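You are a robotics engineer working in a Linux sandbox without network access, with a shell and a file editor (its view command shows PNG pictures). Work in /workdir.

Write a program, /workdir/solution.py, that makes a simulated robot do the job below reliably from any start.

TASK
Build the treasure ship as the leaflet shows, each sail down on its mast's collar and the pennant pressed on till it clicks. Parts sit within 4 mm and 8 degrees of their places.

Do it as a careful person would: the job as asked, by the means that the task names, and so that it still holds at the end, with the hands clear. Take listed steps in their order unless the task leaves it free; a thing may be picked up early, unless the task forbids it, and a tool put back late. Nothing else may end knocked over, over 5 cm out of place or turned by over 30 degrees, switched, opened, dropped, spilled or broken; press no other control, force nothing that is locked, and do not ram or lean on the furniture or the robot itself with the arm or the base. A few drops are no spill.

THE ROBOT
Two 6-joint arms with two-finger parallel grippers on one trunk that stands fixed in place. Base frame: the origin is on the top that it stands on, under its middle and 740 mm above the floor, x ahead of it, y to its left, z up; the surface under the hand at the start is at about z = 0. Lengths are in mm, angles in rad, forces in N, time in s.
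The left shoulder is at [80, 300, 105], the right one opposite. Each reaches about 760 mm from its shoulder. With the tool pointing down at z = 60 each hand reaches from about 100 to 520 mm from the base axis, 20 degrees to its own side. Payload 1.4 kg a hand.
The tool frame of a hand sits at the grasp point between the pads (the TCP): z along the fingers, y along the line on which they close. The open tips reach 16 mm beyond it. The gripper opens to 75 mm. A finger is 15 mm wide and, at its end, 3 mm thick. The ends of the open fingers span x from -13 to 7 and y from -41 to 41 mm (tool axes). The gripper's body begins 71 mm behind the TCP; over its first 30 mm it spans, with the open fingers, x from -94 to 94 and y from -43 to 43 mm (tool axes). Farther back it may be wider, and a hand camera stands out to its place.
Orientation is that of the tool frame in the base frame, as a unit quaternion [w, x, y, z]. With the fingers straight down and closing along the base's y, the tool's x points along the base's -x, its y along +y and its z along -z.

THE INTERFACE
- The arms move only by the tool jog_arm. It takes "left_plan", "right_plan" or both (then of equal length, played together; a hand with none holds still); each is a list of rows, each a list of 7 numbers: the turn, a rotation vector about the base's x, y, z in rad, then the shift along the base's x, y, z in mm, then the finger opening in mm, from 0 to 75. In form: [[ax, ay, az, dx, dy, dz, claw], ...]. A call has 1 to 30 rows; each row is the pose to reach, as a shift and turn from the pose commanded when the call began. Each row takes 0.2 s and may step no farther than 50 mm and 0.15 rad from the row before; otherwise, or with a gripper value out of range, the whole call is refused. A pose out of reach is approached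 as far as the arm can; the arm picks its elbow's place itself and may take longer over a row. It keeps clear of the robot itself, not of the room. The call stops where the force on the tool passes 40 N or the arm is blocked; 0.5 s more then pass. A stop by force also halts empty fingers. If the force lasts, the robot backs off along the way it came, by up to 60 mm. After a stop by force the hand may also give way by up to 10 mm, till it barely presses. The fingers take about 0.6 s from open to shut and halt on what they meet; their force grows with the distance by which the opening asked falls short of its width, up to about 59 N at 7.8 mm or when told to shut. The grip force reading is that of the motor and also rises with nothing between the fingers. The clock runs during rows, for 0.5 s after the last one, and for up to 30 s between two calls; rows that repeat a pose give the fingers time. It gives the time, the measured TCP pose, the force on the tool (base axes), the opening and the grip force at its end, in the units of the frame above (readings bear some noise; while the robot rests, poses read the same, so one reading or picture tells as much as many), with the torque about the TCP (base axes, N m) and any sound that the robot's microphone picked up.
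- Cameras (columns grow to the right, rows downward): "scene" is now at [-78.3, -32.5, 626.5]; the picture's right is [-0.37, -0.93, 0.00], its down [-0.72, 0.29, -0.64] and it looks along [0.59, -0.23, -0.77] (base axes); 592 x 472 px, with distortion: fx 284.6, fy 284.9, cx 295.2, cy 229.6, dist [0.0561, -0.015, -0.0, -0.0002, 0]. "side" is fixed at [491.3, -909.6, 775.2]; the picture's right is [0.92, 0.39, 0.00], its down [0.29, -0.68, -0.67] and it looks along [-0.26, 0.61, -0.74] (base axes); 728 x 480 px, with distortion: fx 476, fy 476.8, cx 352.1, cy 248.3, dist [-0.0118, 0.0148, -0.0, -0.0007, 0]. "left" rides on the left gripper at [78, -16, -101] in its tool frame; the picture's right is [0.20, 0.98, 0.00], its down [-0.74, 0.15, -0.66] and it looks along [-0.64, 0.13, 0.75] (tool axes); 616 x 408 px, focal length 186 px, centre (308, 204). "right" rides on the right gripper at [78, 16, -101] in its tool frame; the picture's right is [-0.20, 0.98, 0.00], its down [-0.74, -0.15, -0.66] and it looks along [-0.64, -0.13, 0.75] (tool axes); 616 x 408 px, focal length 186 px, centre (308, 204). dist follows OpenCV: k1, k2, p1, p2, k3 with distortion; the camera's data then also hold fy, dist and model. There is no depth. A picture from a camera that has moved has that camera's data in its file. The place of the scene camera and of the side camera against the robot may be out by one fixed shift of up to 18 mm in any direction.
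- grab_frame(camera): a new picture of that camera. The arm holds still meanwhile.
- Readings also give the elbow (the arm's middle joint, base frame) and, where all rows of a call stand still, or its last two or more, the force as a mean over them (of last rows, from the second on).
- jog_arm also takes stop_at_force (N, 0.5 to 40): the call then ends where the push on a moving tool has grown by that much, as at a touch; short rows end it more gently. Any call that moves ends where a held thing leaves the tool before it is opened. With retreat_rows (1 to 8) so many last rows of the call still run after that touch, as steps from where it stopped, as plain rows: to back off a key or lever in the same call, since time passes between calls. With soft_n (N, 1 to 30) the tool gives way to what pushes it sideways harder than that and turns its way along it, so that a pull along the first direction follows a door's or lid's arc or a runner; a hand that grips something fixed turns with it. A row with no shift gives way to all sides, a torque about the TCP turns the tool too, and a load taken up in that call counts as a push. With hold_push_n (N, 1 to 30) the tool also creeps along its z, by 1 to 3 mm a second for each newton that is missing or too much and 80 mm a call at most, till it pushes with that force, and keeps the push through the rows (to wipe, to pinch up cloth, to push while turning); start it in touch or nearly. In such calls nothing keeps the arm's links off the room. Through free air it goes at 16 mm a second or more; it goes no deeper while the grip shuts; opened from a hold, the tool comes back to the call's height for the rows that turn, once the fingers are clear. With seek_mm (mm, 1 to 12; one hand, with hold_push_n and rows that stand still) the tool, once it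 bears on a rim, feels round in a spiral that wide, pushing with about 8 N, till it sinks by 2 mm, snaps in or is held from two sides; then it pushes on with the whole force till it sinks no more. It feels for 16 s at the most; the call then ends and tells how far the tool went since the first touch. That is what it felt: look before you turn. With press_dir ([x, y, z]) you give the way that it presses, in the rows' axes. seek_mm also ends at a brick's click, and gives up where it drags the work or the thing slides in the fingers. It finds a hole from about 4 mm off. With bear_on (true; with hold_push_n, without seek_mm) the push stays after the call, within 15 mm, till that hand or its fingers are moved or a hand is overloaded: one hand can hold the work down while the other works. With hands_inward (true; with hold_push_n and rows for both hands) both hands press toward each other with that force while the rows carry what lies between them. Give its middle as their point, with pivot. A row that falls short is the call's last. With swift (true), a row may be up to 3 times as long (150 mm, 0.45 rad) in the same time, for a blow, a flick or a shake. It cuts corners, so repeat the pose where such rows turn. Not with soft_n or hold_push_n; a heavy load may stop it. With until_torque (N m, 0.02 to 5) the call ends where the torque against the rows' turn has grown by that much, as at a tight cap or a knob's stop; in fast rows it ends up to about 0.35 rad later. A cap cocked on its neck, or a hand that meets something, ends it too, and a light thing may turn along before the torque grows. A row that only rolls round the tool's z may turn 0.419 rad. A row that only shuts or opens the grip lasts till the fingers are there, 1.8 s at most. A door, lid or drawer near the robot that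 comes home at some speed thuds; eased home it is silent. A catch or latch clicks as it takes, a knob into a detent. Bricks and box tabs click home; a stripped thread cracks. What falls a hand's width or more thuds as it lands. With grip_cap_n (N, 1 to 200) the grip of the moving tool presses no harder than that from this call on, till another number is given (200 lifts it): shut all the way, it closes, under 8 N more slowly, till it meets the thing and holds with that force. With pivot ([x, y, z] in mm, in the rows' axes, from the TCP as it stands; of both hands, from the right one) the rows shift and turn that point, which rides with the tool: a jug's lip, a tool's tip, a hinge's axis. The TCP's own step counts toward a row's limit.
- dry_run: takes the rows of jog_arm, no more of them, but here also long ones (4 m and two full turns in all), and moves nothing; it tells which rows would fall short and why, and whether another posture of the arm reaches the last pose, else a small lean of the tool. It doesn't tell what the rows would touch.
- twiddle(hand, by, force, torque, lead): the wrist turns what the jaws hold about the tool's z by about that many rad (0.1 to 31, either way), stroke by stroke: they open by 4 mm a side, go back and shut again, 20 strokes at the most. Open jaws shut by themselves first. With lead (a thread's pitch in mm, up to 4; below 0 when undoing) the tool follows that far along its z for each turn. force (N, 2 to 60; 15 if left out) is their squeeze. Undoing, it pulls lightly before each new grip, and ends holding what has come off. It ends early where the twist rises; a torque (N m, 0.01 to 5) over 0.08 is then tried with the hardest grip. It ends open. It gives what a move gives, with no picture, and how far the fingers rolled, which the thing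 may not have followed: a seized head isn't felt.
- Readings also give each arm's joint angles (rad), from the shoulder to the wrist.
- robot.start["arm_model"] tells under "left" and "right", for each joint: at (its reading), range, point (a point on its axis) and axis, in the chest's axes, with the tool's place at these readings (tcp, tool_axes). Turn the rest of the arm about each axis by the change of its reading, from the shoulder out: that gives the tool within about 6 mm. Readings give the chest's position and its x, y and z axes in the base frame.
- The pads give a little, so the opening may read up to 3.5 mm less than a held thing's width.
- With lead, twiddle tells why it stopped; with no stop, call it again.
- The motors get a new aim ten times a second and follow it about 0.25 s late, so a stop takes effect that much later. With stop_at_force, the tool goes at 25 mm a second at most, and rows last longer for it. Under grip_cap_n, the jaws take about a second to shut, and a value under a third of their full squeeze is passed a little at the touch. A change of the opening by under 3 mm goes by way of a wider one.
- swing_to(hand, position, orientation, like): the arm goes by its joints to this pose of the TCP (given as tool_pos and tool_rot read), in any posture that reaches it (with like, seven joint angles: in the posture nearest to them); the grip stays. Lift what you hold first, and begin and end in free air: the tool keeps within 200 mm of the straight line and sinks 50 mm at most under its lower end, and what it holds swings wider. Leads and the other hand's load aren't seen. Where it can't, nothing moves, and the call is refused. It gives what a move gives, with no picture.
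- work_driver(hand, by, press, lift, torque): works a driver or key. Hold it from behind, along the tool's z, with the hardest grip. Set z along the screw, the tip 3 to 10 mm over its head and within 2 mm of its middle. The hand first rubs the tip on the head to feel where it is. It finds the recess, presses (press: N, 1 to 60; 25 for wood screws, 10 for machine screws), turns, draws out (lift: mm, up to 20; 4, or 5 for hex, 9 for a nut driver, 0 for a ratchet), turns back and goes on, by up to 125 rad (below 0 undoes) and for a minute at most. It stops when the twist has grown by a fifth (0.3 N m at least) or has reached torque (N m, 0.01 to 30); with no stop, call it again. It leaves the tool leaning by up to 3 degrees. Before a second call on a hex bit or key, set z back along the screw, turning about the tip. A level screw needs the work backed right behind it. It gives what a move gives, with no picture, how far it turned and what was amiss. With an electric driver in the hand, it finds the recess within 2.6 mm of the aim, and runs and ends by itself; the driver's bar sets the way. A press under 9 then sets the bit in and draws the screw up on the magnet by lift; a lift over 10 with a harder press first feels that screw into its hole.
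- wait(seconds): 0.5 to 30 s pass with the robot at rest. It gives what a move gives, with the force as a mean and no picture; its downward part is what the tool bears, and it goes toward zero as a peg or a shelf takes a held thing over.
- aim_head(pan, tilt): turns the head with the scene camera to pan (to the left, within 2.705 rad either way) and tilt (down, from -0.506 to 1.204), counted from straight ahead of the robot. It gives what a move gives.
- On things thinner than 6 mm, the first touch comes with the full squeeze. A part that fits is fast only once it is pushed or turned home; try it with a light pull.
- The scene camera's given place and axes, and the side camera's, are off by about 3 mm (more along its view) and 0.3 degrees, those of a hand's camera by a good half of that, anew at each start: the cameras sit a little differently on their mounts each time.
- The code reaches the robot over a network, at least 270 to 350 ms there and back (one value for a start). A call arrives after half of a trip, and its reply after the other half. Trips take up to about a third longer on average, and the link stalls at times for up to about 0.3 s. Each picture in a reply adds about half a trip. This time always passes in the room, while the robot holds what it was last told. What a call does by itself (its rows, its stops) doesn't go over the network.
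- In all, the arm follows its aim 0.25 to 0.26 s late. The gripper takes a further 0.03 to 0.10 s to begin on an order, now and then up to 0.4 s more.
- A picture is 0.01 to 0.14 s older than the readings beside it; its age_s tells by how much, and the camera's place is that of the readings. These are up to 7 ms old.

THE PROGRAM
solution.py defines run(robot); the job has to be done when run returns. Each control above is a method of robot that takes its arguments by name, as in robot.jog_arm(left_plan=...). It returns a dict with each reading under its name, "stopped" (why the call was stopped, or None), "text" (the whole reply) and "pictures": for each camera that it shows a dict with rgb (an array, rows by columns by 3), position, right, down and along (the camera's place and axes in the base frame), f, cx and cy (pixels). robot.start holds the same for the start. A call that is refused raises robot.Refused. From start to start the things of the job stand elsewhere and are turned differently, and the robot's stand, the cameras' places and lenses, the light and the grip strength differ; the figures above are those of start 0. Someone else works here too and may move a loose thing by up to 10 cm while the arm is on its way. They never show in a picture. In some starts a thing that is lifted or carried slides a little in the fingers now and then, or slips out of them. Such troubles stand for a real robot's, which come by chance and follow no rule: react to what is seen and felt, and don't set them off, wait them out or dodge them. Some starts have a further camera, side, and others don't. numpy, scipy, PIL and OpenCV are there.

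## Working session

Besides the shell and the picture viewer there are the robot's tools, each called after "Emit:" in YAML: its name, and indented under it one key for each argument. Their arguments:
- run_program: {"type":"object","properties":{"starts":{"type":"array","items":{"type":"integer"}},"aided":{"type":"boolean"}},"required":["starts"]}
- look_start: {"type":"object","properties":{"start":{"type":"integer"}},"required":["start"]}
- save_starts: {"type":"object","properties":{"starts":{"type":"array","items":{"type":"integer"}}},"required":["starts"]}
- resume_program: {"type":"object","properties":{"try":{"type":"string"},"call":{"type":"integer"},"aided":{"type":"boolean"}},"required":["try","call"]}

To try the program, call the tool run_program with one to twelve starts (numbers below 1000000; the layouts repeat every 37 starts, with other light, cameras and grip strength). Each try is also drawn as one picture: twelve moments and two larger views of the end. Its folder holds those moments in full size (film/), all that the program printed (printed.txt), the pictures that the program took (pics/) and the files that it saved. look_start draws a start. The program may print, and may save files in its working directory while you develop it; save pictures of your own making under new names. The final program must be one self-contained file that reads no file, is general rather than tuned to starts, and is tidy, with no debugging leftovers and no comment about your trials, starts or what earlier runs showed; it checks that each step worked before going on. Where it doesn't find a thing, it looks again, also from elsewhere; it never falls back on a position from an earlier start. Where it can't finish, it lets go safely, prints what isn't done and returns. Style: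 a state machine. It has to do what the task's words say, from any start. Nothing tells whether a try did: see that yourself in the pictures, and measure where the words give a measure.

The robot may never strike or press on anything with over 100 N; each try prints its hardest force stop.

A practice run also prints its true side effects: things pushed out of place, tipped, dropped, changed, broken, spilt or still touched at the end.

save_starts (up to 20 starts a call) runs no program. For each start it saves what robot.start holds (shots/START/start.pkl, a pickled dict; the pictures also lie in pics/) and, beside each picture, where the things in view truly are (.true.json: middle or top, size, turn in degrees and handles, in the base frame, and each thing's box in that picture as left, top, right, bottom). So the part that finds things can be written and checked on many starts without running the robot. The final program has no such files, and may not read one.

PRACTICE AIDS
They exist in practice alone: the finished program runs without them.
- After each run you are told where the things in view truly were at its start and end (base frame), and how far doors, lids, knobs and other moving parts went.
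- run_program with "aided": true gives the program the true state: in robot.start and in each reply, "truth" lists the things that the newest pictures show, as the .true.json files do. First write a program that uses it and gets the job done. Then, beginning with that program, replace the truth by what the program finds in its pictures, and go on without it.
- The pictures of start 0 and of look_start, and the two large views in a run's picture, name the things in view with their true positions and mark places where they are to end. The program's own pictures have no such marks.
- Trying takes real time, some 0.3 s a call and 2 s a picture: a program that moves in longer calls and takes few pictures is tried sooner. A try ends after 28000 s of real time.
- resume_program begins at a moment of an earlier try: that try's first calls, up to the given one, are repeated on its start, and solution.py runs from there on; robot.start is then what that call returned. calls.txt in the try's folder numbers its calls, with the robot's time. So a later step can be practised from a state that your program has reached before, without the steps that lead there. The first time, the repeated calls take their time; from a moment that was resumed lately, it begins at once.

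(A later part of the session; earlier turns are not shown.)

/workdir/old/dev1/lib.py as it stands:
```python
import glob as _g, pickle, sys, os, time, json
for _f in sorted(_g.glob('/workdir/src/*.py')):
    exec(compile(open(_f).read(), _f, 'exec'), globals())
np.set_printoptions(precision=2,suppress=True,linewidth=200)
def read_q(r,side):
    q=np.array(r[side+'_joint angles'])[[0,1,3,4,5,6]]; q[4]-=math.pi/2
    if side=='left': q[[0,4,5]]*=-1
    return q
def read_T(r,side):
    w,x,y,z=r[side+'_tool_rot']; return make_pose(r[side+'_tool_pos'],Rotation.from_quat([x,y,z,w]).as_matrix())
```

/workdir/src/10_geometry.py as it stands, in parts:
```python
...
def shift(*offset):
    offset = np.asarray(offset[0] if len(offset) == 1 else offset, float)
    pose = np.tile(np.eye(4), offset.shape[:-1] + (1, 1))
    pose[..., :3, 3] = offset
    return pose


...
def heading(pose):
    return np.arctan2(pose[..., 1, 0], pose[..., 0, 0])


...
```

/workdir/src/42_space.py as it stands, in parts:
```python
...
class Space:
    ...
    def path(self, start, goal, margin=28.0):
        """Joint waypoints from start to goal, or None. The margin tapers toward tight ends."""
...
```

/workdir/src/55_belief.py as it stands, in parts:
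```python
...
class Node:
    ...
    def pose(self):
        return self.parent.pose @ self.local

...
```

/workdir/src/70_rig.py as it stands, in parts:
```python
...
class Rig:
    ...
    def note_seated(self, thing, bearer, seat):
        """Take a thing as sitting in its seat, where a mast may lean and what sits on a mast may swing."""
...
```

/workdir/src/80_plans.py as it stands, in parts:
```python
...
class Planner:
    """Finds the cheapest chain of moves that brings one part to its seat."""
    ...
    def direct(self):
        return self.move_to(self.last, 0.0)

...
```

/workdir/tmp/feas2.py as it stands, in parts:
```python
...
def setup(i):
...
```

```bash
cd /workdir; cat src/75_survey.py src/80_plans.py
```

```text
# --------------------------------------------------------------------------
# Finding things: the big ones with the scene camera, the parts with the hands' cameras.
# --------------------------------------------------------------------------

Suspect = namedtuple("Suspect", "score kind pose eye")


@functools.lru_cache(maxsize=None)
def viewpoints(side):
    """Postures all over the table in which the hand's camera looks down, and the camera's poses."""
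    joints = np.random.default_rng(0).uniform((-1.8, -0.8, 0.5, 0.2, -0.7, -1.9), (1.8, 1.3, 2.6, 1.4, 0.7, 1.9), (14000, 6))
    tools = forward(side, joints)
    cameras, (x, _, z) = tools @ camera_mount(side), tools[:, :3, 3].T
    good = (cameras[:, 2, 2] < -0.3) & (tools[:, 2, 2] < -0.4) & (z > 120) & (cameras[:, 2, 3] > 130) & (z < 380) & (x > 40) & (x < 620)
    return joints[good], cameras[good]


def point_camera(rig, points, weights, near, arms=(), ignored=(), used=()):
    """Bring the camera to where it best sees some points, each from so near, and not from where it has been."""
    best = 0.0, None, None
    centre = np.average(points, axis=0, weights=weights)
    for arm in arms or rig.arms.values():
        joints, cameras = viewpoints(arm.side)
        x, y, z = np.moveaxis(apply(inverse(cameras), points).astype(np.float32), -1, 0)
        framed = (np.abs(x) < 1.4 * z) & (y > -0.95 * z) & (y < np.minimum(np.maximum(np.abs(x) - 0.55 * z, -0.1 * z), 0.3 * z))
        worth = framed * np.clip(3 - 2 * np.sqrt(x * x + y * y + z * z) / near, 0, 1) * weights
        ease = 1 / (1 + norm((joints - arm.joints) * JOINT_WEIGHTS) / 2500)
        for eye in used:
            ease *= np.clip(norm(unit(cameras[:, :3, 3] - centre) - unit(eye - centre)) / 0.5, 0.1, 1)
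        order = np.argsort(-worth.sum(1) * ease)[:700]
        space = rig.space(arm)
        free = (i for batch in np.array_split(order, 14) for i in batch[space.gap(joints[batch]) > 22])
        for i in itertools.islice(free, 12):
            value = worth[i] @ unscreened(points, cameras[i, :3, 3], rig.bodies(*ignored)) * ease[i]
            best = max(best, (value, arm, joints[i]), key=lambda choice: choice[0])
    _, arm, joints = best
    if arm is None:
        raise Setback("no camera gets a view")
    rig.park(rig.other(arm))
    rig.travel(arm, joints)
    return arm


def sighting_of(view, kind, pose, doubt, screens):
    """The best fit near a pose, and how much speaks for it in edges and colour."""
    sighting = fit_shape(view, kind.shape, pose, doubt, screens)
    return sighting, sighting.quality * math.sqrt(paint_agreement(view, kind.shape, sighting.pose, screens))


def scene_view(rig, pan, tilt):
    rig.robot.aim_head(pan=pan, tilt=tilt)
    view = View(rig.robot.grab_frame(camera="scene")["pictures"]["scene"])
    view.blot_balls(np.vstack([arm.balls() for arm in rig.arms.values()]))
    return view


def find_table(rig):
    """Raise the arms where they are, and fence the table off from the room around it."""
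    for arm in rig.arms.values():
        rig.calibrate_camera(arm)
        rig.follow(arm, [arm.joints, RAISED + arm.joints * (1, 0, 0, 0, 0, 1)])
        rig.calibrate_camera(arm)
    rig.table = (_, right), (far, left) = table_bounds(scene_view(rig, 0, 0.9))
    note("table", rig.table.ravel())  # dev
    rig.barriers += [block(2000, 2000, 2000, shift(x, y, 0)) for x, y in ((far + 1000, 0), (0, left + 1020), (0, right - 1020))]
    for arm in rig.arms.values():
        rig.park(arm)


def find_fixtures(rig):
    """Find the hull, the trays and the leaflet; the head turns on till they are all seen."""
    camera, wide = Node(np.eye(4)), spread(10, 10, 0.4, 4)
    for pan, tilt in ((0, 0.9), (-0.45, 0.9), (0.45, 0.9), (0, 0.7)):
        missing = {HULL, LEAFLET, RIGGING_TRAY, CARGO_TRAY} - {thing.kind for thing in rig.things}
        if not missing:
            return
        view = scene_view(rig, pan, tilt)
        camera.local = view.pose
        rig.belief.reset(camera, spread(9, 9, 0.3, 0.3))
        maps, places = EdgeMaps(view.halved(), rig.bodies()), table_places(rig.table, 9)
        found = [(*sighting_of(view, kind, pose, wide, [])[::-1], kind)
                 for kind in (HULL, LEAFLET) if kind in missing for pose in maps.spot(kind, [np.eye(4)], places, 4, 4)]
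        for bare, quarter in itertools.product(maps.spot(BARE_TRAY, [np.eye(4)], places, 2, 1), BARE_TRAY.symmetries):
            pose = fit_shape(view, BARE_TRAY.shape, bare @ quarter, wide).pose
            for kind in (RIGGING_TRAY, CARGO_TRAY):
                sighting, score = sighting_of(view, kind, pose, spread(1, 1, 0.1, 0.2), [])
                fittings = apply(pose, kind.shape.points[kind.shape.points[:, 2] > 15])
                wooden = likeness(view.sample(view.project(fittings)[0]), np.array(PAINT["wood"]))
                found.append((score + 0.0006 * ((wooden - 0.3) * view.shows(fittings)).sum(), sighting, kind))
        seen = {}  # dev
        for score, sighting, kind in sorted(found, key=lambda item: -item[0]):
            pose = shift(*sighting.pose[:2, 3], 0) @ turn(2, heading(sighting.pose))
            if score > 0.48 and all(thing.kind is not kind and norm(thing.pose[:3, 3] - pose[:3, 3]) > 100 for thing in rig.things):
                rig.note_resting(Thing(kind), pose)
                rig.belief.loosen(rig.things[-1], spread(8, 0, 0, 0))
                rig.measure(view, camera, rig.things[-1])
                seen[rig.things[-1]] = score  # dev
        dev_look(rig, None, view, seen)  # dev


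def find_hull_again(rig, hull):
    for arm in rig.arms.values():
        rig.park(arm)
    view = scene_view(rig, 0, 0.9)
    poses = EdgeMaps(view.halved(), []).spot(HULL, [np.eye(4)], table_places(rig.table, 9), 6, 4)
    sighting, score = max((sighting_of(view, HULL, pose, spread(10, 10, 0.4, 4), []) for pose in poses + [hull.pose]), key=lambda found: found[1])
    if score < 0.35:
        raise Setback("the hull isn't found")
    rig.note_resting(hull, shift(*sighting.pose[:2, 3], 0) @ turn(2, heading(sighting.pose)))
    rig.belief.loosen(hull, spread(8, 0, 0, 0))
    calibrate_arm(rig, rig.arms["left" if hull.pose[1, 3] > 0 else "right"], hull)


def calibrate_arm(rig, arm, hull):
    """Look at the hull till it is clear how far the arm is off its readings."""
    points, used = apply(hull.pose, hull.shape.skin[::8]), []
    for _ in range(4):
        with contextlib.suppress(Setback):
            point_camera(rig, points, np.ones(len(points)), 290, [arm], [hull], used)
            if rig.look(arm, hull)[0] > 0.6:
                return
        used.append(arm.camera.pose[:3, 3])


def floor_heights(rig, places):
    """The height of the table, tray or deck at each place."""
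    heights = np.zeros(len(places))
    for thing in rig.things:
        level = {HULL: DECK, RIGGING_TRAY: TRAY_FLOOR, CARGO_TRAY: TRAY_FLOOR}.get(thing.kind)
        if level:
            near = np.flatnonzero(norm(places[:, :2] - thing.middle[:2]) < thing.shape.radius)
            over = thing.shape.inside(apply(inverse(thing.pose), places[near] * (1, 1, 0) + (0, 0, level - 2))).any(1)
            heights[near[over]] = level
    return heights


class Search:
    """A look over the table for missing parts. A part counts as found once it is seen from two sides."""

    RANGE = 390.0

    def __init__(self, rig, missing, fallen, around=None):
        self.rig, self.missing, self.fallen, self.suspects = rig, missing, fallen, []
        grids = table_places(rig.table, 3), table_places(rig.table, 36)
        self.places, self.cells = (grid + np.outer(floor_heights(rig, grid), Z) for grid in grids)
        self.cells = self.cells + 15 * Z
        self.unseen = unscreened(self.cells, np.array([150.0, 0, 900]), rig.bodies()) * 1.0
        self.unseen *= ball_gaps(np.insert(self.cells, 3, 0, axis=1), FIXED_BALLS) > 0
        if not fallen:
            self.places = self.places[self.places[:, 2] < DECK]
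        if around is not None:
            self.places = self.places[norm(self.places[:, :2] - around[:2]) < 230]
            self.unseen *= np.exp(-0.5 * (norm(self.cells[:, :2] - around[:2]) / 90) ** 2)
        self.unseen /= self.unseen.sum()

    def run(self, most_views):
        for _ in range(most_views):
            self.suspects = sorted((s for s in self.suspects if self.is_wanted(s)), key=lambda s: -s.score)
            left = self.unseen.sum()
            if not self.missing or (left < 0.12 and not self.suspects):
                return
            aimed = self.suspects.pop(0) if self.suspects and self.suspects[0].score > 0.36 + 0.6 * left else None
            try:
                if aimed:
                    points = apply(aimed.pose, aimed.kind.shape.skin[::20])
                    arm = point_camera(self.rig, points, np.ones(len(points)), 240, used=[aimed.eye])
                else:
                    arm = point_camera(self.rig, self.cells, self.unseen, 290)
            except Setback as setback:
                note("search:", setback)  # dev
                continue
            self.take_in(arm, aimed)

    def is_wanted(self, suspect):
        core = apply(suspect.pose, suspect.kind.shape.skin[::8])
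        taken = any((thing.shape.distance(apply(inverse(thing.pose), core)) < (3 if thing.kind.pinches else -3)).mean() > 0.35
                    for thing in self.rig.things)
        return not taken and any(thing.kind is suspect.kind for thing in self.missing)

    def judge(self, view, camera, kind, pose):
        """How much speaks for a part at about this pose, or nan where too little of it would show."""
        screens = self.rig.screens()
        if view.shows(apply(pose, kind.shape.skin[::4]), screens).mean() < 0.5:
            return math.nan
        doubt = resting_doubt(kind, pose, 1.0, 3.0) + self.rig.belief.doubt(World, camera, pose[:3, 3])
        sighting, score = sighting_of(view, kind, pose, doubt, screens)
        return score - 0.03 * (lean(pose) > 0.3) if sighting.count >= 20 else math.nan

    def take_in(self, arm, aimed):
        rig, view = self.rig, self.rig.hand_view(arm)
        view.blot_balls(np.vstack([FIXED_BALLS - (0, 0, 0, 6), rig.other(arm).balls()]))
        rig.look(arm, *(thing for thing in rig.things if thing.kind is HULL), view=view)
        self.confirm(view, arm, [aimed] if aimed else [])
        self.scan(view, arm)

    def confirm(self, view, arm, aimed):
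        eye, waiting, confirmed = view.pose[:3, 3], [], []
        for i, suspect in enumerate(aimed + self.suspects):
            middle = apply(suspect.pose, suspect.kind.shape.middle)
            fresh = norm(middle - eye) < self.RANGE and norm(unit(middle - eye) - unit(middle - suspect.eye)) > 0.3
            score = self.judge(view, arm.camera, suspect.kind, suspect.pose) if fresh or i < len(aimed) else math.nan
            dev_suspect("again", suspect, score)  # dev
            if score > 0.5 and score + suspect.score > 1.16:
                confirmed.append(suspect._replace(score=score + suspect.score))
            elif i >= len(aimed) and not score < 0.35:
                waiting.append(suspect)
        self.suspects = waiting
        for suspect in sorted(confirmed, key=lambda s: -s.score):
            if self.is_wanted(suspect):
                thing = next(thing for thing in self.missing if thing.kind is suspect.kind)
                self.missing.remove(thing)
                self.rig.note_resting(thing, suspect.pose)
                self.rig.measure(view, arm.camera, thing)
                note("found", thing.kind.name, suspect.score, truth_of(thing))  # dev

    def scan(self, view, arm):
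        rig, eye = self.rig, view.pose[:3, 3]
        maps = EdgeMaps(view, [screen for screen in rig.screens() if not (self.fallen and screen[0] is HULL.shape)])
        places = self.places[norm(self.places - eye) < self.RANGE]
        for kind in dict.fromkeys(thing.kind for thing in self.missing):
            poses = maps.spot(kind, kind.rests if self.fallen else kind.rests[:1], places, *((10, 5) if self.fallen else (5, 2)))
            suspects = [Suspect(self.judge(view, arm.camera, kind, pose), kind, pose, eye) for pose in poses]
            self.suspects += [suspect for suspect in suspects if suspect.score > 0.5]
            for suspect in suspects: dev_suspect("spot", suspect, None)  # dev
        self.unseen *= 1 - 0.9 * view.shows(self.cells, rig.screens()) * np.clip((self.RANGE + 20 - norm(self.cells - eye)) / 100, 0, 1)


def survey(rig):
    """Find all things at the start; gives the parts that weren't found."""
    find_table(rig)
    find_fixtures(rig)
    parts = [Thing(step.kind) for step in STEPS]
    hull = next((thing for thing in rig.things if thing.kind is HULL), None)
    if hull is None:
        return parts
    racks = [thing.pose for thing in rig.things if thing.kind is RIGGING_TRAY]
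    rig.unexplored = [block(800, 1800, 85 if racks else 210, shift(400, 0, 0))]
    rig.unexplored += [block(190, 110, 215, pose @ shift(0, 50, 0)) for pose in racks]
    for arm in rig.arms.values():
        calibrate_arm(rig, arm, hull)
    Search(rig, parts, fallen=False).run(32)
    if parts:
        Search(rig, parts, fallen=True).run(26)
    rig.unexplored = []
    return parts
# --------------------------------------------------------------------------
# Plans: which hand takes a part how, and where it is laid down to be taken anew.
# --------------------------------------------------------------------------

# One carry of a part, from one pose to another with one grasp; the last one ends in its seat.
Move = namedtuple("Move", "cost arm thing grasp width source target last")


def free_spots(rig, thing):
    """Level places with room around them: one for each hand, and two that both reach."""
    places = table_places(rig.table, 20)
    places[:, 2] = floor_heights(rig, places)
    reach = 2 * min(thing.shape.radius, 40) + 24
    patches = places[:, None] + level(np.vstack([circle(reach, corners=12), circle(reach / 2, corners=6)]), 4)
    even = (floor_heights(rig, patches.reshape(-1, 3)).reshape(len(places), -1) == places[:, 2:]).all(1)
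    bare = shape_gaps(np.insert(patches, 3, 0, axis=-1), rig.obstacles(thing)).min(1) > 3
    places = places[even & bare & (places[:, 2] < DECK)]
    above = np.insert(places + 60 * Z, 3, 15, axis=1)
    crowd = np.vstack([FIXED_BALLS] + [carried(other.pose, other.kind.balls) for other in rig.things if other is not thing])
    room = np.minimum(ball_gaps(above, crowd[crowd[:, 2] > 18]), 100)
    left, right = (norm(places - arm_base(side)) for side in SIDES)
    spots = []
    for strain in (np.abs(left - 320), np.abs(right - 320)) + (np.maximum(np.abs(left - 300), np.abs(right - 300)),) * 2:
        taken = sum(norm(places - spot) < 60 for spot in spots)
        spots += list(places[np.argsort((strain / 80) ** 2 + 200 / np.maximum(room, 1) + 9 * taken)[:1]])
    return spots


def layovers(rig, thing, lying):
    """Poses in which a part can be left for a while."""
    kind, obstacles = thing.kind, rig.obstacles(thing)
    rests = kind.rests[kind in (RUDDER, LARGE_SAIL) + MASTS:None if lying else 1]
    poses = []
    for spot, rest in itertools.product(free_spots(rig, thing), rests):
        turns = np.arange(0, 360 / (kind.folds if rest is kind.rests[0] else 1), 30) * DEG
        for pose in shift(spot) @ turn(2, turns) @ rest:
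            if shape_gaps(carried(shift(0, 0, 9) @ pose, kind.balls), obstacles).min() > 1:
                poses.append(pose)
    return poses


class Planner:
    """Finds the cheapest chain of moves that brings one part to its seat."""

    PER_MOVE, GOOD_ENOUGH = 3.0, 11.0

    def __init__(self, rig, thing, step, seat, shunned):
        self.rig, self.thing, self.grasps, self.obstacles = rig, thing, grasps_of(thing.kind), rig.obstacles(thing)
        self.first = self.at_rest(thing.pose, LIFT if thing.parent is World else step.clear + HOVER, shunned)
        swings = np.arange(-120, 121, 20) * DEG if thing.kind in SAILS else np.zeros(1)
        seats = (seat @ turn(2, swings)[:, None] @ thing.kind.symmetries).reshape(-1, 4, 4)
        self.last = self.costs(seats, step.clear + HOVER, PLAY_TO_LEAVE, apply(seat, step.entries[0] * Z), 0.8 * np.abs(swings))

    def costs(self, poses, rise, play, watched, surcharge):
        """By hand and grasp: the cost of holding the part at the best of these poses, and that pose."""
        costs, picks = zip(*(grasp_costs(side, self.grasps, poses, self.obstacles, rise, play, watched, surcharge) for side in SIDES))
        return np.array(costs), np.array(picks), poses

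    def at_rest(self, pose, rise=LIFT, shunned=()):
        poses = pose @ self.thing.kind.symmetries
        axes = (poses @ self.grasps.poses[:, None])[..., :3, :3]
        surcharge = sum(2.5 * ((axes * tool[:3, :3]).sum((-1, -2)) > 2.85) for tool in shunned)
        return self.costs(poses, rise, PLAY_TO_TAKE, apply(pose, self.thing.shape.middle), surcharge)

    def move_to(self, station, onward):
        costs = self.first[0] + station[0]
        index = hand, grasp = np.unravel_index(costs.argmin(), costs.shape)
        source, target = (poses[picks[index]] for _, picks, poses in (self.first, station))
        return Move(costs[index] + onward, list(self.rig.arms.values())[hand], self.thing,
                    self.grasps.poses[grasp], self.grasps.widths[grasp], source, target, station is self.last)

    def direct(self):
        return self.move_to(self.last, 0.0)

    def best(self):
        move = self.direct()
        for lying, enough in ((False, self.GOOD_ENOUGH), (True, 4 * self.GOOD_ENOUGH)):
            if move.cost < enough or np.isinf(self.first[0].min()):
                break
            stations = [self.at_rest(pose) for pose in layovers(self.rig, self.thing, lying)]
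            costs = np.array([station[0] for station in stations]).reshape(len(stations), self.last[0].size)
            onward = (costs + self.last[0].ravel()).min(1) + self.PER_MOVE
            between = np.array([(costs + row).min(1) for row in costs]).reshape(len(costs), len(costs)) + self.PER_MOVE
            for _ in range(3):
                onward = np.minimum(onward, (between + onward).min(1, initial=np.inf))
            move = min([move, *map(self.move_to, stations, onward)], key=lambda choice: choice.cost)
        return move


def plan_move(rig, things, step, seat, shunned):
    """The next move toward a step, with whichever of these parts is handiest."""
    planners = sorted((Planner(rig, thing, step, seat, shunned) for thing in things), key=lambda planner: planner.direct().cost)
    for planner in planners:
        move = planner.best()
        if np.isfinite(move.cost):
            return move
    raise Setback(f"no way to bring the {step.name} to its place")


def place_to_leave(rig, arm):
    """Where an arm can lay down what it holds, as it holds it."""
    thing, choices = arm.held, []
    grasps = Grasps(inverse(thing.local)[None], np.array([arm.width]), np.zeros(1))
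    for pose in layovers(rig, thing, lying=True):
        poses = pose @ thing.kind.symmetries
        costs, picks = grasp_costs(arm.side, grasps, shift(0, 0, 3) @ poses, rig.obstacles(thing), HOVER, PLAY_TO_LEAVE, pose[:3, 3])
        choices.append((costs[0] + 6 * (lean(pose) > 0.3), poses[picks[0]]))
    cost, pose = min(choices, key=lambda choice: choice[0], default=(np.inf, None))
    return pose if np.isfinite(cost) else None


# A push round a mast: the arm, the tool's axes, the point of the sail that the fingertips keep to, and how far it goes.
Stroke = namedtuple("Stroke", "arm axes point angle")
RUN_UP, STROKE_STEP = 20 * DEG, 5 * DEG


def stroke_tools(pose, axes, point, angles):
    return shift(apply(pose @ turn(2, angles), point)) @ axes @ shift(0, 0, -11)


def plan_stroke(rig, thing, angle):
    """How shut fingers can swing a sail or the pennant by this angle, or by as much of it as they can."""
    way, run_up = np.sign(angle), round(RUN_UP / STROKE_STEP)
    angles = way * STROKE_STEP * np.arange(-run_up, abs(angle) / STROKE_STEP + 2)[:, None]
    swung = inverse(thing.pose @ turn(2, np.where(angles * way > 0, angles, 0)))
    azimuth, pitch, roll = np.mgrid[0:360:30, 10:80:20, -90:91:30].reshape(3, -1) * DEG
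    axes = tool_pose(np.zeros(3), azimuth, pitch) @ turn(2, roll)
    best = np.inf, None
    for arm, aside in itertools.product(rig.arms.values(), (5.0, 8.0)):
        point = thing.kind.vane + way * aside * Y
        space = Space(arm.side, hand_balls(arm.side, 0), rig.obstacles(thing))
        usable = axes[solve_joints(arm.side, stroke_tools(thing.pose, axes, point, angles[:run_up + 2]))[1].min(0) > 0.12]
        for chosen in usable:
            tools = stroke_tools(thing.pose, chosen, point, angles) @ shift(np.outer((0, -0.5, -1), STAND_OFF * Z))
            balls = carried(swung @ tools, space.hand)
            own = thing.shape.distance(balls[..., :3].reshape(-1, 3)).reshape(balls.shape[:-1]) - balls[..., 3]
            if own[0].min() < 5:
                continue
            joints, room = solve_joints(arm.side, tools)
            gaps = np.where((room > 0.12) & (own.min(-1) > -2.5), space.gap(joints), -1).min(1)
            count = np.cumprod(gaps > 4).sum()
            if count > run_up + 1:
                covered = min(abs(angle), abs(angles[count - 1, 0]))
                cost = 3 * (abs(angle) - covered) + (count < len(angles)) + 15 / gaps[:count].min() + 0.2 / room[:count].min()
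                best = min(best, (cost, Stroke(arm, chosen, point, way * covered)), key=lambda choice: choice[0])
    if best[1] is None:
        raise Setback(f"no hand gets at the {thing.kind.name} to swing it")
    return best[1]
```

```bash
cd /workdir; cat src/85_handling.py src/90_job.py; cat dev/hooks.py dev/lib.py tmp/feas2.py
```

```text
# --------------------------------------------------------------------------
# Handling: taking a part, fitting it, laying it down, swinging it round a mast.
# --------------------------------------------------------------------------

GRIP = 32.0
POISE, LAG = 5.5, 4.2  # Heights in mm: over an entry while lining up, and behind the command once a part bears on something.
FEELERS = ((0, 0), (0, 0), (1, 0), (-1, 0), (0, 1), (0, -1), (2, 0), (-2, 0), (3, 0), (-3, 0))  # Along and across the line of sight.


class Unseen(Setback):
    def __init__(self, thing):
        super().__init__(f"the {thing.kind.name} isn't seen where it should be")
        self.thing = thing


def has_strayed(thing, pose):
    return norm(apply(thing.pose, thing.shape.corners) - apply(pose, thing.shape.corners)).max() > 16


def back_off(rig, arm):
    rig.glide(arm, arm.tool.pose @ shift(0, 0, -STAND_OFF), 8)


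def let_go(rig, arm):
    arm.held = None
    rig.set_fingers(arm, opening_for(arm.width, PLAY_TO_LEAVE))
    back_off(rig, arm)


def check_hold(rig, arm, *others):
    """Make sure that an arm still holds its part, and see how it and other things lie."""
    if arm.width < 1:
        raise Setback(f"the {arm.held.kind.name} slipped out")
    return rig.look(arm, *others, arm.held)


def take(rig, move, rise):
    arm, thing = move.arm, move.thing
    thing.local = inverse(thing.parent.pose) @ move.source
    rig.park(rig.other(arm))
    arm.opening = opening_for(move.width, PLAY_TO_TAKE)
    rig.reach(arm, thing.pose @ move.grasp @ shift(0, 0, -STAND_OFF))
    if not rig.look(arm, thing)[0] >= SEEN:
        raise Unseen(thing)
    if has_strayed(thing, move.source):
        raise Setback(f"the {thing.kind.name} has moved")
    for back in (STAND_OFF - 8, 22, 0, 0, 0):
        rig.settle(arm, thing.pose @ move.grasp @ shift(0, 0, -back), 8)
        seen = rig.look(arm, thing)[0]
        error = (inverse(arm.tool.pose) @ thing.pose @ move.grasp)[:3, 3]
        if seen < SEEN - 0.12 or has_strayed(thing, move.source):
            rig.glide(arm, arm.tool.pose @ shift(0, 0, back - STAND_OFF), 8)
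            raise Unseen(thing)
        if norm(error) < 1.7:
            break
    rig.set_fingers(arm, 0, grip_cap_n=GRIP)
    note("grasp", error, arm.width, move.width)  # dev
    if arm.width < max(1.0, move.width - 3.5) or arm.width > move.width + 3:
        rig.set_fingers(arm, opening_for(max(move.width, arm.width), PLAY_TO_TAKE))
        back_off(rig, arm)
        raise Unseen(thing)
    rig.note_held(thing, arm)
    rig.look(arm, thing)
    rig.glide(arm, shift(0, 0, rise + 4) @ arm.tool.pose, 6)
    check_hold(rig, arm)
    note("in hand", dd(thing.local, inverse(move.grasp)), arm.width)  # dev


def lower(rig, arm, seat, heights):
    """Lower a held part through heights over a seat till it bears on something; gives its height then."""
    thing = arm.held
    for height in heights:
        rig.glide(arm, shift(0, 0, height) @ seat @ inverse(thing.local), 3.5, SETTLE_GENTLY)
        reached = thing.pose[2, 3] - seat[2, 3]
        note("lower", height, dd(thing.pose, seat))  # dev
        if reached - height > LAG:
            break
    return reached


def lay_down(rig, arm, pose):
    thing = arm.held
    rig.reach(arm, shift(0, 0, LIFT) @ pose @ inverse(thing.local))
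    check_hold(rig, arm)
    rig.settle(arm, shift(0, 0, 24) @ pose @ inverse(thing.local))
    check_hold(rig, arm)
    lower(rig, arm, pose, (4, -5, -10))
    rig.press(arm, 0)
    rig.note_resting(thing, shift(*(thing.pose - pose)[:2, 3], 0) @ pose)
    let_go(rig, arm)
    if not rig.look(arm, thing)[0] >= SEEN:
        raise Unseen(thing)


class Fitting:
    """Puts a held part into its seat: lines it up by sight, feels whether it goes in, and tries beside if it doesn't."""

    def __init__(self, rig, arm, step, hull, bearer, yaw):
        self.rig, self.arm, self.thing, self.step, self.hull, self.bearer = rig, arm, arm.held, step, hull, bearer
        self.seat = shift(step.seat) @ turn(2, yaw)

    def line(self, entry, aside):
        """The pose at the foot of the upright line on which the part passes an entry, so far aside."""
        first = self.step.entries[0]
        if entry == first:
            return shift(aside - first * Z) @ self.bearer.pose @ self.seat @ shift(first * Z)
        pose = self.hull.pose @ shift(self.bearer.local[:3, 3]) @ self.seat
        return nudged(pose, np.r_[0, 0, 0, np.cross(Z, aside) / (first - entry)])

    def look(self):
        seen = check_hold(self.rig, self.arm, self.hull, self.bearer)
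        if seen[1] < SEEN - 0.05:
            raise Unseen(self.bearer)

    def poise(self, height, entry, aside):
        for _ in range(3):
            self.rig.settle(self.arm, shift(0, 0, height) @ self.line(entry, aside) @ inverse(self.thing.local), 6)
            self.look()
            error = difference(self.thing.pose, self.line(entry, aside))
            note("poise", height, error[:3], error[3:] / DEG)  # dev
            if norm(error[:2]) < (0.9 if height < entry + 10 else 3) and norm(error[3:]) < 1.5 * DEG:
                return

    def checkpoints(self, entry):
        """The heights at which to feel whether the part is still going down, till just over the next entry."""
        end = next((lower_entry + POISE for lower_entry in self.step.entries if lower_entry < entry), None)
        heights = [entry - 7] + list(np.arange(entry - 14, (end or 0) + 3, -18))
        return heights + ([end] if end else [-6, -12])

    def has_clicked(self):
        return any(sound in self.rig.heard for sound in ("snap", "click"))

    def passes(self, entry):
        """Try to get the part past an entry, and after the last one home."""
        rig, arm, misjudged = self.rig, self.arm, np.zeros(3)
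        heights = self.checkpoints(entry)
        for ahead, across in FEELERS:
            sight = unit(apply(self.line(entry, np.zeros(3)), self.step.clear * Z) - arm.camera.pose[:3, 3])
            forth = unit(sight * (1, 1, 0))
            aside = misjudged + 1.5 * (ahead * forth + across * np.cross(Z, forth))
            self.poise(entry + POISE, entry, aside)
            reached = lower(rig, arm, self.line(entry, aside), heights)
            if self.thing.kind is PENNANT:
                for newtons in (5, 9, 14):
                    if not self.has_clicked() and -7 < reached < entry - 3:
                        rig.press(arm, newtons)
                if self.has_clicked():
                    return True
            elif -7 < reached < max(heights[-1] + POISE + 4, min(entry / 2, 6)):
                return True
            if abs(reached - entry) < 6:
                misjudged = -forth * np.clip((reached - entry) * norm(sight[:2]) / max(-sight[2], 0.4), -4, 4)
            note("BLOCKED", reached, entry, misjudged)  # dev
            rig.glide(arm, shift(0, 0, entry + POISE + 3 - reached) @ arm.tool.pose, 5)
        return False

    def run(self):
        rig, arm, step, centred = self.rig, self.arm, self.step, np.zeros(3)
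        rig.reach(arm, shift(0, 0, step.clear + HOVER) @ self.line(step.entries[0], centred) @ inverse(self.thing.local))
        self.look()
        self.poise(step.clear + HOVER - 3, step.entries[0], centred)
        rig.heard = ""
        if not all(self.passes(entry) for entry in step.entries):
            raise Setback(f"the {step.name} doesn't go in")
        rig.press(arm, 0)
        rig.note_seated(self.thing, self.bearer, shift(step.seat) if self.thing.kind in MASTS else self.seat)


def swing(rig, thing, stroke):
    """Push a sail or the pennant round its mast, the last bit by sight."""
    arm, way, goal = stroke.arm, np.sign(stroke.angle), heading(thing.local) + stroke.angle
    rig.park(rig.other(arm))
    rig.set_fingers(arm, 0)
    rig.reach(arm, stroke_tools(thing.pose, stroke.axes, stroke.point, -way * RUN_UP) @ shift(0, 0, -STAND_OFF))
    for back in (STAND_OFF / 2, 0):
        if rig.look(arm, thing.parent, thing)[1] < SEEN:
            raise Unseen(thing)
        rig.settle(arm, stroke_tools(thing.pose, stroke.axes, stroke.point, -way * RUN_UP) @ shift(0, 0, -back), 8)
    start, pushed = thing.pose, -RUN_UP
    further = RUN_UP + way * wrap(goal - heading(thing.local)) - 8 * DEG
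    for _ in range(6):
        angles = np.linspace(pushed, pushed + further, int(abs(further) / STROKE_STEP) + 2)[1:]
        rig.play(arm, [arm.aim_for(tool) for tool in stroke_tools(start, stroke.axes, stroke.point, way * angles)])
        thing.local = thing.local @ turn(2, way * (max(angles[-1], 0) - max(pushed, 0)))
        rig.belief.loosen(thing, thing.play)
        seen = rig.look(arm, thing.parent, thing)[1]
        pushed, further = angles[-1], min(way * wrap(goal - heading(thing.local)), 10 * DEG)
        note("swung", pushed / DEG, heading(thing.local) / DEG)  # dev
        if further < 1.5 * DEG or not seen >= SEEN or pushed > abs(stroke.angle) + 15 * DEG:
            break
    rig.glide(arm, stroke_tools(start, stroke.axes, stroke.point, way * max(pushed - RUN_UP, -RUN_UP)), 4)
    back_off(rig, arm)
# --------------------------------------------------------------------------
# The job, as a state machine: each state does its work and returns the next one.
# --------------------------------------------------------------------------


class Shipwright:
    MOST_SETBACKS, MOST_MOVES, MOST_REVIEWS = 7, 14, 3
    TRUE_TO = 3.5 * DEG

    def __init__(self, robot):
        self.rig, self.hull, self.missing = Rig(robot), None, []
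        self.fitted, self.checked = {}, set()  # By the step's name: the part in its seat, and whether it was seen to be right.
        self.step, self.move, self.setback, self.shunned = None, None, None, []
        self.setbacks, self.moves, self.reviews = Counter(), Counter(), 0

    def run(self):
        state = self.survey
        while state:
            try:
                note("STATE", state.__name__, self.step and self.step.name)  # dev
                dev_save(self, state)  # dev
                state = state()
            except (Setback, self.rig.robot.Refused) as setback:
                print(f"{state.__name__}: {setback}")
                note("SETBACK", setback)  # dev
                self.setback = setback
                self.setbacks[self.step] += 1
                hopeless = self.hull is None or self.setbacks[self.step] > self.MOST_SETBACKS + 3
                state = self.finish if hopeless else self.recover

    # The states.

    def survey(self):
        self.missing = survey(self.rig)
        self.hull = next((thing for thing in self.rig.things if thing.kind is HULL), None)
        return self.choose if self.hull else self.finish

    def choose(self):
        step = next((step for step in STEPS if step.name not in self.checked and self.is_open(step)), None)
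        if step is not self.step:
            self.step, self.shunned = step, []
        if step is None:
            return self.review
        if step.name in self.fitted:
            return self.check
        parts = [thing for thing in self.rig.things if thing.kind is step.kind and thing not in self.fitted.values()]
        if not parts:
            return self.search
        self.moves[step] += 1
        self.move = plan_move(self.rig, parts, step, self.bearer(step).pose @ shift(step.seat), self.shunned)
        dev_move(self.move)  # dev
        return self.fetch

    def search(self):
        Search(self.rig, self.missing, fallen=True).run(24)
        if not any(thing.kind is self.step.kind and thing not in self.fitted.values() for thing in self.rig.things):
            self.setbacks[self.step] += 3
            raise Setback(f"the {self.step.name} isn't found")
        return self.choose

    def fetch(self):
        move = self.move
        self.shunned.append(move.source @ move.grasp)
        take(self.rig, move, LIFT if move.thing.parent is World else self.step.clear + HOVER)
        return self.fit if move.last else self.lay_down

    def lay_down(self):
        lay_down(self.rig, self.move.arm, self.move.target)
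        self.shunned = []
        return self.choose

    def fit(self):
        move, bearer = self.move, self.bearer(self.step)
        yaw = heading(inverse(bearer.pose) @ move.target)
        Fitting(self.rig, move.arm, self.step, self.hull, bearer, round(yaw / (5 * DEG)) * 5 * DEG).run()
        self.fitted[self.step.name] = move.thing
        let_go(self.rig, move.arm)
        return self.check

    def check(self):
        thing = self.fitted[self.step.name]
        if not self.is_seen(thing):
            raise Unseen(thing)
        if not self.is_seated(self.step):
            self.undo(thing)
            raise Setback(f"the {self.step.name} doesn't sit right")
        if not self.is_true(thing):
            return self.trim
        self.checked.add(self.step.name)
        return self.choose

    def trim(self):
        thing = self.fitted[self.step.name]
        self.moves[self.step] += 1
        swing(self.rig, thing, plan_stroke(self.rig, thing, -heading(thing.local)))
        return self.choose

    def review(self):
        """Look the ship over from two sides; whatever is in doubt is checked again."""
        self.reviews += 1
        things, seen, used = list(self.fitted.values()), set(), []
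        points = np.vstack([apply(thing.pose, thing.shape.skin[::30]) for thing in things + [self.hull]])
        for _ in range(2):
            arm = point_camera(self.rig, points, np.ones(len(points)), 280, used=used)
            seen.update(thing for thing, quality in zip(things, self.rig.look(arm, self.hull, *things)[1:]) if quality >= SEEN)
            used.append(arm.camera.pose[:3, 3])
        doubtful = {step.name for step in STEPS if step.name in self.checked
                    and not (self.fitted[step.name] in seen and self.is_seated(step) and self.is_true(self.fitted[step.name], 1.4))}
        note("doubtful", doubtful)  # dev
        self.checked -= doubtful
        return self.choose if doubtful and self.reviews < self.MOST_REVIEWS else self.finish

    def recover(self):
        """Get the hands empty and clear, then look for whatever went missing."""
        for arm in self.rig.arms.values():
            if arm.held and arm.width < 1:
                thing, arm.held = arm.held, None
                self.seek(thing)
            elif arm.held:
                self.put_aside(arm)
        if isinstance(self.setback, Unseen) and self.setback.thing in self.rig.things and not self.is_seen(self.setback.thing):
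            self.seek(self.setback.thing)
        return self.choose

    def finish(self):
        for arm in self.rig.arms.values():
            with contextlib.suppress(Setback, self.rig.robot.Refused):
                if arm.held:
                    self.put_aside(arm)
                self.rig.park(arm)
        undone = [step.name for step in STEPS if step.name not in self.checked]
        print("Not done: " + ", ".join(undone) if undone else "The ship is built.")
        dev_end(self)  # dev

    # What the states share.

    def bearer(self, step):
        return self.fitted.get(step.bearer) if step.bearer else self.hull

    def is_open(self, step):
        return self.bearer(step) and self.setbacks[step] <= self.MOST_SETBACKS and self.moves[step] <= self.MOST_MOVES

    def is_seated(self, step):
        local = self.fitted[step.name].local
        return norm(local[:3, 3] - step.seat) < 4 and lean(local) < 7 * DEG

    def is_true(self, thing, leniency=1.0):
        return thing.kind.vane is None or abs(heading(thing.local)) < self.TRUE_TO * leniency

    def is_seen(self, thing):
        """Whether a thing is where it should be, as seen from here or else from other places."""
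        rig, used = self.rig, []
        watched = [other for other in (thing.parent, thing) if other in rig.things]
        arm = min(rig.arms.values(), key=lambda arm: norm(arm.tool.pose[:3, 3] - thing.middle))
        for _ in range(3):
            if used or norm(arm.tool.pose[:3, 3] - thing.middle) > 200:
                points = apply(thing.pose, thing.shape.skin[::10])
                arm = point_camera(rig, points, np.ones(len(points)), 230, ignored=[thing], used=used)
            if rig.look(arm, *watched)[-1] >= SEEN:
                return True
            used.append(arm.camera.pose[:3, 3])
        return False

    def undo(self, thing):
        """Take the step that fitted this part as not done, and those that build on it."""
        for name, other in list(self.fitted.items()):
            if thing in (other, other.parent):
                del self.fitted[name]
                self.checked.discard(name)

    def seek(self, thing):
        """Look for a thing around where it was last known to be."""
        if thing is self.hull:
            find_hull_again(self.rig, thing)
            return
        self.undo(thing)
        self.rig.things.remove(thing)
        self.missing.append(thing)
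        self.shunned = []
        Search(self.rig, self.missing, fallen=True, around=thing.middle).run(9)

    def put_aside(self, arm):
        """Lay down what an arm holds: at a free spot, or else where it came from."""
        rig, thing = self.rig, arm.held
        if self.move.last and norm(thing.pose[:2, 3] - self.move.target[:2, 3]) < 25:
            rise = self.move.target[2, 3] + self.step.clear + HOVER - thing.pose[2, 3]
            rig.glide(arm, shift(0, 0, max(rise, 0)) @ arm.tool.pose, 6)
        pose = place_to_leave(rig, arm)
        lay_down(rig, arm, self.move.source if pose is None or lean(pose) > lean(self.move.source) + 0.3 else pose)


def run(robot):
    robot = Spy(robot)  # dev
    Shipwright(robot).run()
# dev hooks, exec'd after src
import time as _time, pickle as _pickle
np.set_printoptions(precision=1,suppress=True,linewidth=200)
DEV=dict(share={},t=0,n=0,truth=[],pic=0,t0=_time.time())
def note(*a):
    with open('log.txt','a') as f: print('%d/%.0f'%(DEV['n'],DEV['t']),*[round(float(x),2) if isinstance(x,(float,np.floating)) else x for x in a],file=f)
def dd(a,b): return difference(a,b)*[1,1,1,1/DEG,1/DEG,1/DEG]
class Spy:
    def __init__(s,r): s._r=r;s.start=r.start;s.Refused=r.Refused
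    def __getattr__(s,n):
        def f(**k):
            r=getattr(s._r,n)(**k);DEV['n']+=1;DEV['t']=r.get('time_s',DEV['t'])
            if 'left_tool_pos' in r: DEV['last']=r
            if n=='grab_frame': DEV['truth']=r.get('truth',[]);DEV['picture']=r['pictures'][k['camera']]
            for t in r['text'].split('\n'):
                if t and t!='taken' and not t.startswith(('left_','right_','time_s','chest','head pan')) and t!='done' and 'allow a turn' not in t: note('TEXT',t[:200])
            return r
        return f
_TN={'hull':('ship hull',0,0,29),'short mast':('short mast',0,0,73),'tall mast':('tall mast',0,0,100),'small sail':('small sail',-16.5,1.2,37),'large sail':('large sail',-27.1,.95,50),'cabin':('ship cabin',0,0,14),'roof':('cabin roof',0,0,13),'chest':('treasure chest',0,0,14.5),'barrel':('barrel',0,0,15),'rudder':('rudder',-13.5,0,28),'pennant':('masthead pennant',-13.2,0,13),'rigging tray':('ship rigging tray',0,0,13),'cargo tray':('ship cargo tray',0,0,12),'leaflet':('treasure ship leaflet',0,0,133)}
def truth_of(th):
    nm,*c=_TN[th.kind.name];c=apply(th.pose,c);L=[t for t in DEV['truth'] if t['name']==nm]
    if not L: return ''
    t=min(L,key=lambda t:norm(t['centre']-c));per=360/th.kind.folds
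    return 'e%.1f,%.1f,%.1f y%.0f t%.0f/%.0f z%.0f'%(*(c-t['centre']),(heading(th.pose)/DEG-t['yaw']+per/2)%per-per/2 if per>20 else 0,lean(th.pose)/DEG,t['tilt'],t['foot_top_z'][0])
def dev_look(rig,arm,view,found):
    things,found=list(found),list(found.values())
    note('look',arm.side[0] if arm else 's',*['| %s %.2f%s %s'%(t.kind.name,q,{1.:'*',6.:'**'}.get(DEV['share'].pop(t,0),''),truth_of(t) if 'tray' not in t.kind.name else '') for t,q in zip(things,found) if q==q or t.kind.pinches])
    if arm: view.pose=arm.camera.pose
    import os;os.makedirs('looks',exist_ok=True)
    _pickle.dump(dict(pic={**DEV['picture'],'rgb':cv2.imencode('.png',DEV['picture']['rgb'])[1]},truth=DEV['truth'],pose=view.pose,tool=arm and arm.tool.pose,width=arm and arm.width,all=[(t.kind.name,t.pose) for t in rig.things],things=[(t.kind.name,t.pose,q) for t,q in zip(things,found)]),open('looks/%d.pkl'%DEV['n'],'wb'))
def dev_suspect(tag,s,score):
    th=Thing(s.kind);th.local=s.pose
    if s.score>.4 and (score is None or score>0):
        with open('suspects.txt','a') as f: print(DEV['n'],tag,s.kind.name,'|%.2f %.2f|'%(s.score,score or 0),th.middle.round(),truth_of(th),file=f)
def dev_move(m):
    t=[m.source@m.grasp,m.target@m.grasp]
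    note('===== move',m.thing.kind.name,m.arm.side,'cost %.1f'%m.cost,'w',m.width,'at',m.grasp[:3,3],m.grasp[:3,2],'pitch',[round(180-lean(a)/DEG) for a in t],'from',m.source[:3,3].round(),'LAST' if m.last else 'to',m.target[:3,3].round(),round(heading(m.target)/DEG))
def dev_save(job,state): pass
def dev_end(job):
    for n,t in job.fitted.items(): note('END',n,dd(t.local,shift([s for s in STEPS if s.name==n][0].seat)))
    print(DEV['n'],round(_time.time()-DEV['t0']),round(_time.process_time()))
import os
os.environ.setdefault('OMP_NUM_THREADS','1');os.environ.setdefault('OPENBLAS_NUM_THREADS','1')
import glob as _g, pickle, sys, time, json
for _f in sorted(_g.glob('/workdir/src/*.py'))+['/workdir/dev/hooks.py']:
    exec(compile(open(_f).read(), _f, 'exec'), globals())
KINDS={k.name:k for k in list(globals().values()) if isinstance(k,Kind)}
def read_q(r,side):
    q=np.array(r[side+'_joint angles'])[[0,1,3,4,5,6]]; q[4]-=math.pi/2
    if side=='left': q[[0,4,5]]*=-1
    return q
def read_T(r,side):
    w,x,y,z=r[side+'_tool_rot']; return make_pose(r[side+'_tool_pos'],Rotation.from_quat([x,y,z,w]).as_matrix())
import sys,time; sys.path.insert(0,'/workdir/dev')
from lay import *
os.chdir('/workdir/tmp')
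LEAF=pickle.load(open('leaf.pkl','rb')) if os.path.exists('leaf.pkl') else {}
def setup(i):
    class R: start=pickle.load(open(f'/workdir/shots/{i}/start.pkl','rb'))
    rig=Rig(R)
    if i not in LEAF:
        v=View(R.start['pictures']['scene']);v.blot_balls(np.vstack([a.balls() for a in rig.arms.values()]))
        f=max((fit_shape(v,LEAFLET.shape,shift(605,y,0)@turn(2,-math.pi/2),spread(15,6,.3,1)) for y in range(-240,241,30)),key=lambda f:f.quality)
        LEAF[i]=shift(*f.pose[:2,3],0)@turn(2,heading(f.pose));pickle.dump(LEAF,open('leaf.pkl','wb'))
    for k,p in layout(i): rig.note_resting(Thing(k),LEAF[i] if k is LEAFLET else shift(0,0,max(0,-p[2,3])+4*(i==36 and k is PENNANT)+3*(i in(8,31) and k is ROOF))@p)
    x,y=LEAF[i][:2,3];rig.table=(_,right),(far,left)=np.array([(-20,y-610),(x+120,y+610)])
    rig.barriers+=[block(2000,2000,2000,shift(x,y,0)) for x,y in((far+1000,0),(0,left+1020),(0,right-1020))]
    return rig
if __name__=='__main__':
  for i in map(int,sys.argv[1:]):
    rig=setup(i);done={None:[t for t in rig.things if t.kind is HULL][0]};out=[];t0=time.time()
    for s in STEPS:
        if s.bearer not in done: continue
        b=done[s.bearer];parts=[t for t in rig.things if t.kind is s.kind and t not in done.values()];o=''
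        if not parts: continue
        th=parts[0]
        try:
            for n in range(5):
                m=plan_move(rig,parts,s,b.pose@shift(s.seat),[]);o+=m.arm.side[0]+('%.0f'%m.cost if n==0 else '');th=m.thing
                if m.last: break
                rig.note_resting(th,m.target);o+='_'*int(lean(m.target)>.3)
            if s.kind in SAILS:
                rig.note_seated(th,b,inverse(b.pose)@m.target);o+='(%.0f'%(heading(th.local)/DEG)
                for n in range(4):
                    if abs(heading(th.local))<.02: break
                    st=plan_stroke(rig,th,-heading(th.local));th.local=th.local@turn(2,st.angle);o+=st.arm.side[0]
                o+=')'
        except Setback: o+='FAIL:'+s.name
        rig.note_seated(th,b,shift(s.seat));done[s.name]=th;out.append(o)
    print(i,*out,'%.0fs'%(time.time()-t0),flush=True)
```

```bash
cd /workdir; cat > tmp/dbg.py <<'E'
import sys; sys.path.insert(0,'/workdir/tmp')
from feas2 import *
def upto(i,name):
    rig=setup(i);done={None:[t for t in rig.things if t.kind is HULL][0]}
    for s in STEPS:
        b=done[s.bearer];parts=[t for t in rig.things if t.kind is s.kind and t not in done.values()]
        if s.name==name: return rig,s,b,parts
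        rig.note_seated(parts[0],b,shift(s.seat));done[s.name]=parts[0]
if __name__=='__main__':
  for i,name in((4,'large sail'),(16,'large sail'),(4,'pennant')):
    rig,s,b,parts=upto(i,name)
    p=Planner(rig,parts[0],s,b.pose@shift(s.seat),[])
    print(i,name,parts[0].pose[:3,3],heading(parts[0].pose)/DEG,b.pose[:3,3],heading(b.pose)/DEG,np.isfinite(p.first[0]).sum(1),np.isfinite(p.last[0]).sum(1),p.first[0].shape,p.direct().cost)
    g=p.grasps
    for h in(0,1):
      for nm,c in(('first',p.first),('last',p.last)):
        for k in np.argsort(c[0][h])[:6]:
            if np.isfinite(c[0][h][k]): print('  ',h,nm,k,round(c[0][h][k],1),g.poses[k][:3,3],g.poses[k][:3,2],g.poses[k][:3,0],g.widths[k])
E
python tmp/dbg.py
```

```text
4 large sail [ 330.1 -275.1    8. ] -90.0 [337.8 -11.8  16. ] -102.0 [ 0 70] [ 92 104] (2, 358) inf
   0 last 92 1.9 [-56.3  10.   67.9] [ 0.7  0.  -0.7] [-0.7  0.  -0.7] 3.0
   0 last 169 2.0 [-60.6  10.   41.9] [ 0.7  0.  -0.7] [-0.7  0.  -0.7] 3.0
   0 last 102 2.3 [-60.  10.  74.] [ 0.7  0.  -0.7] [-0.7  0.  -0.7] 3.0
   0 last 6 2.3 [-40.4  10.   81.9] [ 0.7  0.  -0.7] [-0.7  0.  -0.7] 3.0
   0 last 176 2.4 [-64.4  10.   48. ] [ 0.7  0.  -0.7] [-0.7  0.  -0.7] 3.0
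   0 last 91 2.4 [-56.1  10.   66.7] [ 0.9  0.  -0.5] [-0.5  0.  -0.9] 3.0
   1 first 87 1.4 [-55.1  10.   71. ] [ 0.  0. -1.] [-1.  0.  0.] 3.0
   1 first 1 1.4 [-38.4  10.   85.7] [-0.3  0.  -1. ] [-1.   0.   0.3] 3.0
   1 first 0 1.4 [-39.2  10.   85. ] [ 0.  0. -1.] [-1.  0.  0.] 3.0
   1 first 41 1.4 [-32.8  10.   85. ] [ 0.  0. -1.] [1. 0. 0.] 3.0
   1 first 50 1.4 [-32.2  10.   84.1] [-0.3  0.  -1. ] [ 1.   0.  -0.3] 3.0
   1 first 2 1.6 [-37.3  10.   86.2] [-0.5  0.  -0.9] [-0.9  0.   0.5] 3.0
   1 last 169 3.2 [-60.6  10.   41.9] [ 0.7  0.  -0.7] [-0.7  0.  -0.7] 3.0
   1 last 92 3.3 [-56.3  10.   67.9] [ 0.7  0.  -0.7] [-0.7  0.  -0.7] 3.0
   1 last 6 3.5 [-40.4  10.   81.9] [ 0.7  0.  -0.7] [-0.7  0.  -0.7] 3.0
   1 last 176 3.6 [-64.4  10.   48. ] [ 0.7  0.  -0.7] [-0.7  0.  -0.7] 3.0
   1 last 91 3.6 [-56.1  10.   66.7] [ 0.9  0.  -0.5] [-0.5  0.  -0.9] 3.0
   1 last 168 3.6 [-60.4  10.   40.7] [ 0.9  0.  -0.5] [-0.5  0.  -0.9] 3.0
16 large sail [ 321.1 -347.1    8. ] -92.0 [ 280.2 -108.4   16. ] 158.0 [ 0 55] [83 55] (2, 358) inf
   0 last 169 3.1 [-60.6  10.   41.9] [ 0.7  0.  -0.7] [-0.7  0.  -0.7] 3.0
   0 last 92 3.2 [-56.3  10.   67.9] [ 0.7  0.  -0.7] [-0.7  0.  -0.7] 3.0
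   0 last 6 3.5 [-40.4  10.   81.9] [ 0.7  0.  -0.7] [-0.7  0.  -0.7] 3.0
   0 last 91 3.5 [-56.1  10.   66.7] [ 0.9  0.  -0.5] [-0.5  0.  -0.9] 3.0
   0 last 168 3.5 [-60.4  10.   40.7] [ 0.9  0.  -0.5] [-0.5  0.  -0.9] 3.0
   0 last 176 3.5 [-64.4  10.   48. ] [ 0.7  0.  -0.7] [-0.7  0.  -0.7] 3.0
   1 first 87 1.3 [-55.1  10.   71. ] [ 0.  0. -1.] [-1.  0.  0.] 3.0
   1 first 41 1.4 [-32.8  10.   85. ] [ 0.  0. -1.] [1. 0. 0.] 3.0
   1 first 0 1.4 [-39.2  10.   85. ] [ 0.  0. -1.] [-1.  0.  0.] 3.0
   1 first 1 1.5 [-38.4  10.   85.7] [-0.3  0.  -1. ] [-1.   0.   0.3] 3.0
   1 first 42 1.5 [-33.7  10.   85.7] [ 0.3  0.  -1. ] [1.  0.  0.3] 3.0
   1 first 50 1.5 [-32.2  10.   84.1] [-0.3  0.  -1. ] [ 1.   0.  -0.3] 3.0
   1 last 92 3.0 [-56.3  10.   67.9] [ 0.7  0.  -0.7] [-0.7  0.  -0.7] 3.0
   1 last 6 3.2 [-40.4  10.   81.9] [ 0.7  0.  -0.7] [-0.7  0.  -0.7] 3.0
   1 last 169 3.3 [-60.6  10.   41.9] [ 0.7  0.  -0.7] [-0.7  0.  -0.7] 3.0
   1 last 102 3.4 [-60.  10.  74.] [ 0.7  0.  -0.7] [-0.7  0.  -0.7] 3.0
   1 last 91 3.4 [-56.1  10.   66.7] [ 0.9  0.  -0.5] [-0.5  0.  -0.9] 3.0
   1 last 168 3.4 [-60.4  10.   40.7] [ 0.9  0.  -0.5] [-0.5  0.  -0.9] 3.0
4 pennant [ 128.3 -249.7    0. ] 111.0 [337.8 -11.8  16. ] -102.0 [0 0] [31 93] (2, 962) inf
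   0 last 472 2.4 [-4.2 -1.1 14.9] [ 0.7  0.2 -0.7] [-0.7 -0.2 -0.7] 16
   0 last 491 2.7 [-7.9 -2.1 21. ] [ 0.7  0.2 -0.7] [-0.7 -0.2 -0.7] 16
   0 last 490 3.0 [-9.1 -2.4 18.7] [ 0.8  0.2 -0.5] [-0.5 -0.1 -0.9] 16
   0 last 313 3.2 [-9.4  0.  18.7] [ 0.9  0.  -0.5] [-0.5  0.  -0.9] 16
   0 last 389 4.6 [-6.   0.  23.1] [ 0.7  0.  -0.7] [0.7 0.  0.7] 16
   0 last 635 5.0 [-5.8 -3.3 27. ] [ 0.6  0.4 -0.7] [-0.6 -0.4 -0.7] 16
   1 last 383 2.2 [ 4.4  0.  14.9] [-0.7  0.  -0.7] [ 0.7  0.  -0.7] 16
   1 last 214 2.2 [ 4.2 -1.1 14.9] [-0.7  0.2 -0.7] [ 0.7 -0.2 -0.7] 16
   1 last 85 2.3 [ 3.8 -2.2 14.9] [-0.6  0.4 -0.7] [ 0.6 -0.4 -0.7] 16
   1 last 215 2.3 [ 4.1 -1.1 16. ] [-0.5  0.1 -0.9] [ 0.8 -0.2 -0.5] 16
   1 last 213 2.4 [ 4.1 -1.1 13.7] [-0.8  0.2 -0.5] [ 0.5 -0.1 -0.9] 16
   1 last 86 2.4 [ 3.7 -2.1 16. ] [-0.4  0.3 -0.9] [ 0.7 -0.4 -0.5] 16
```

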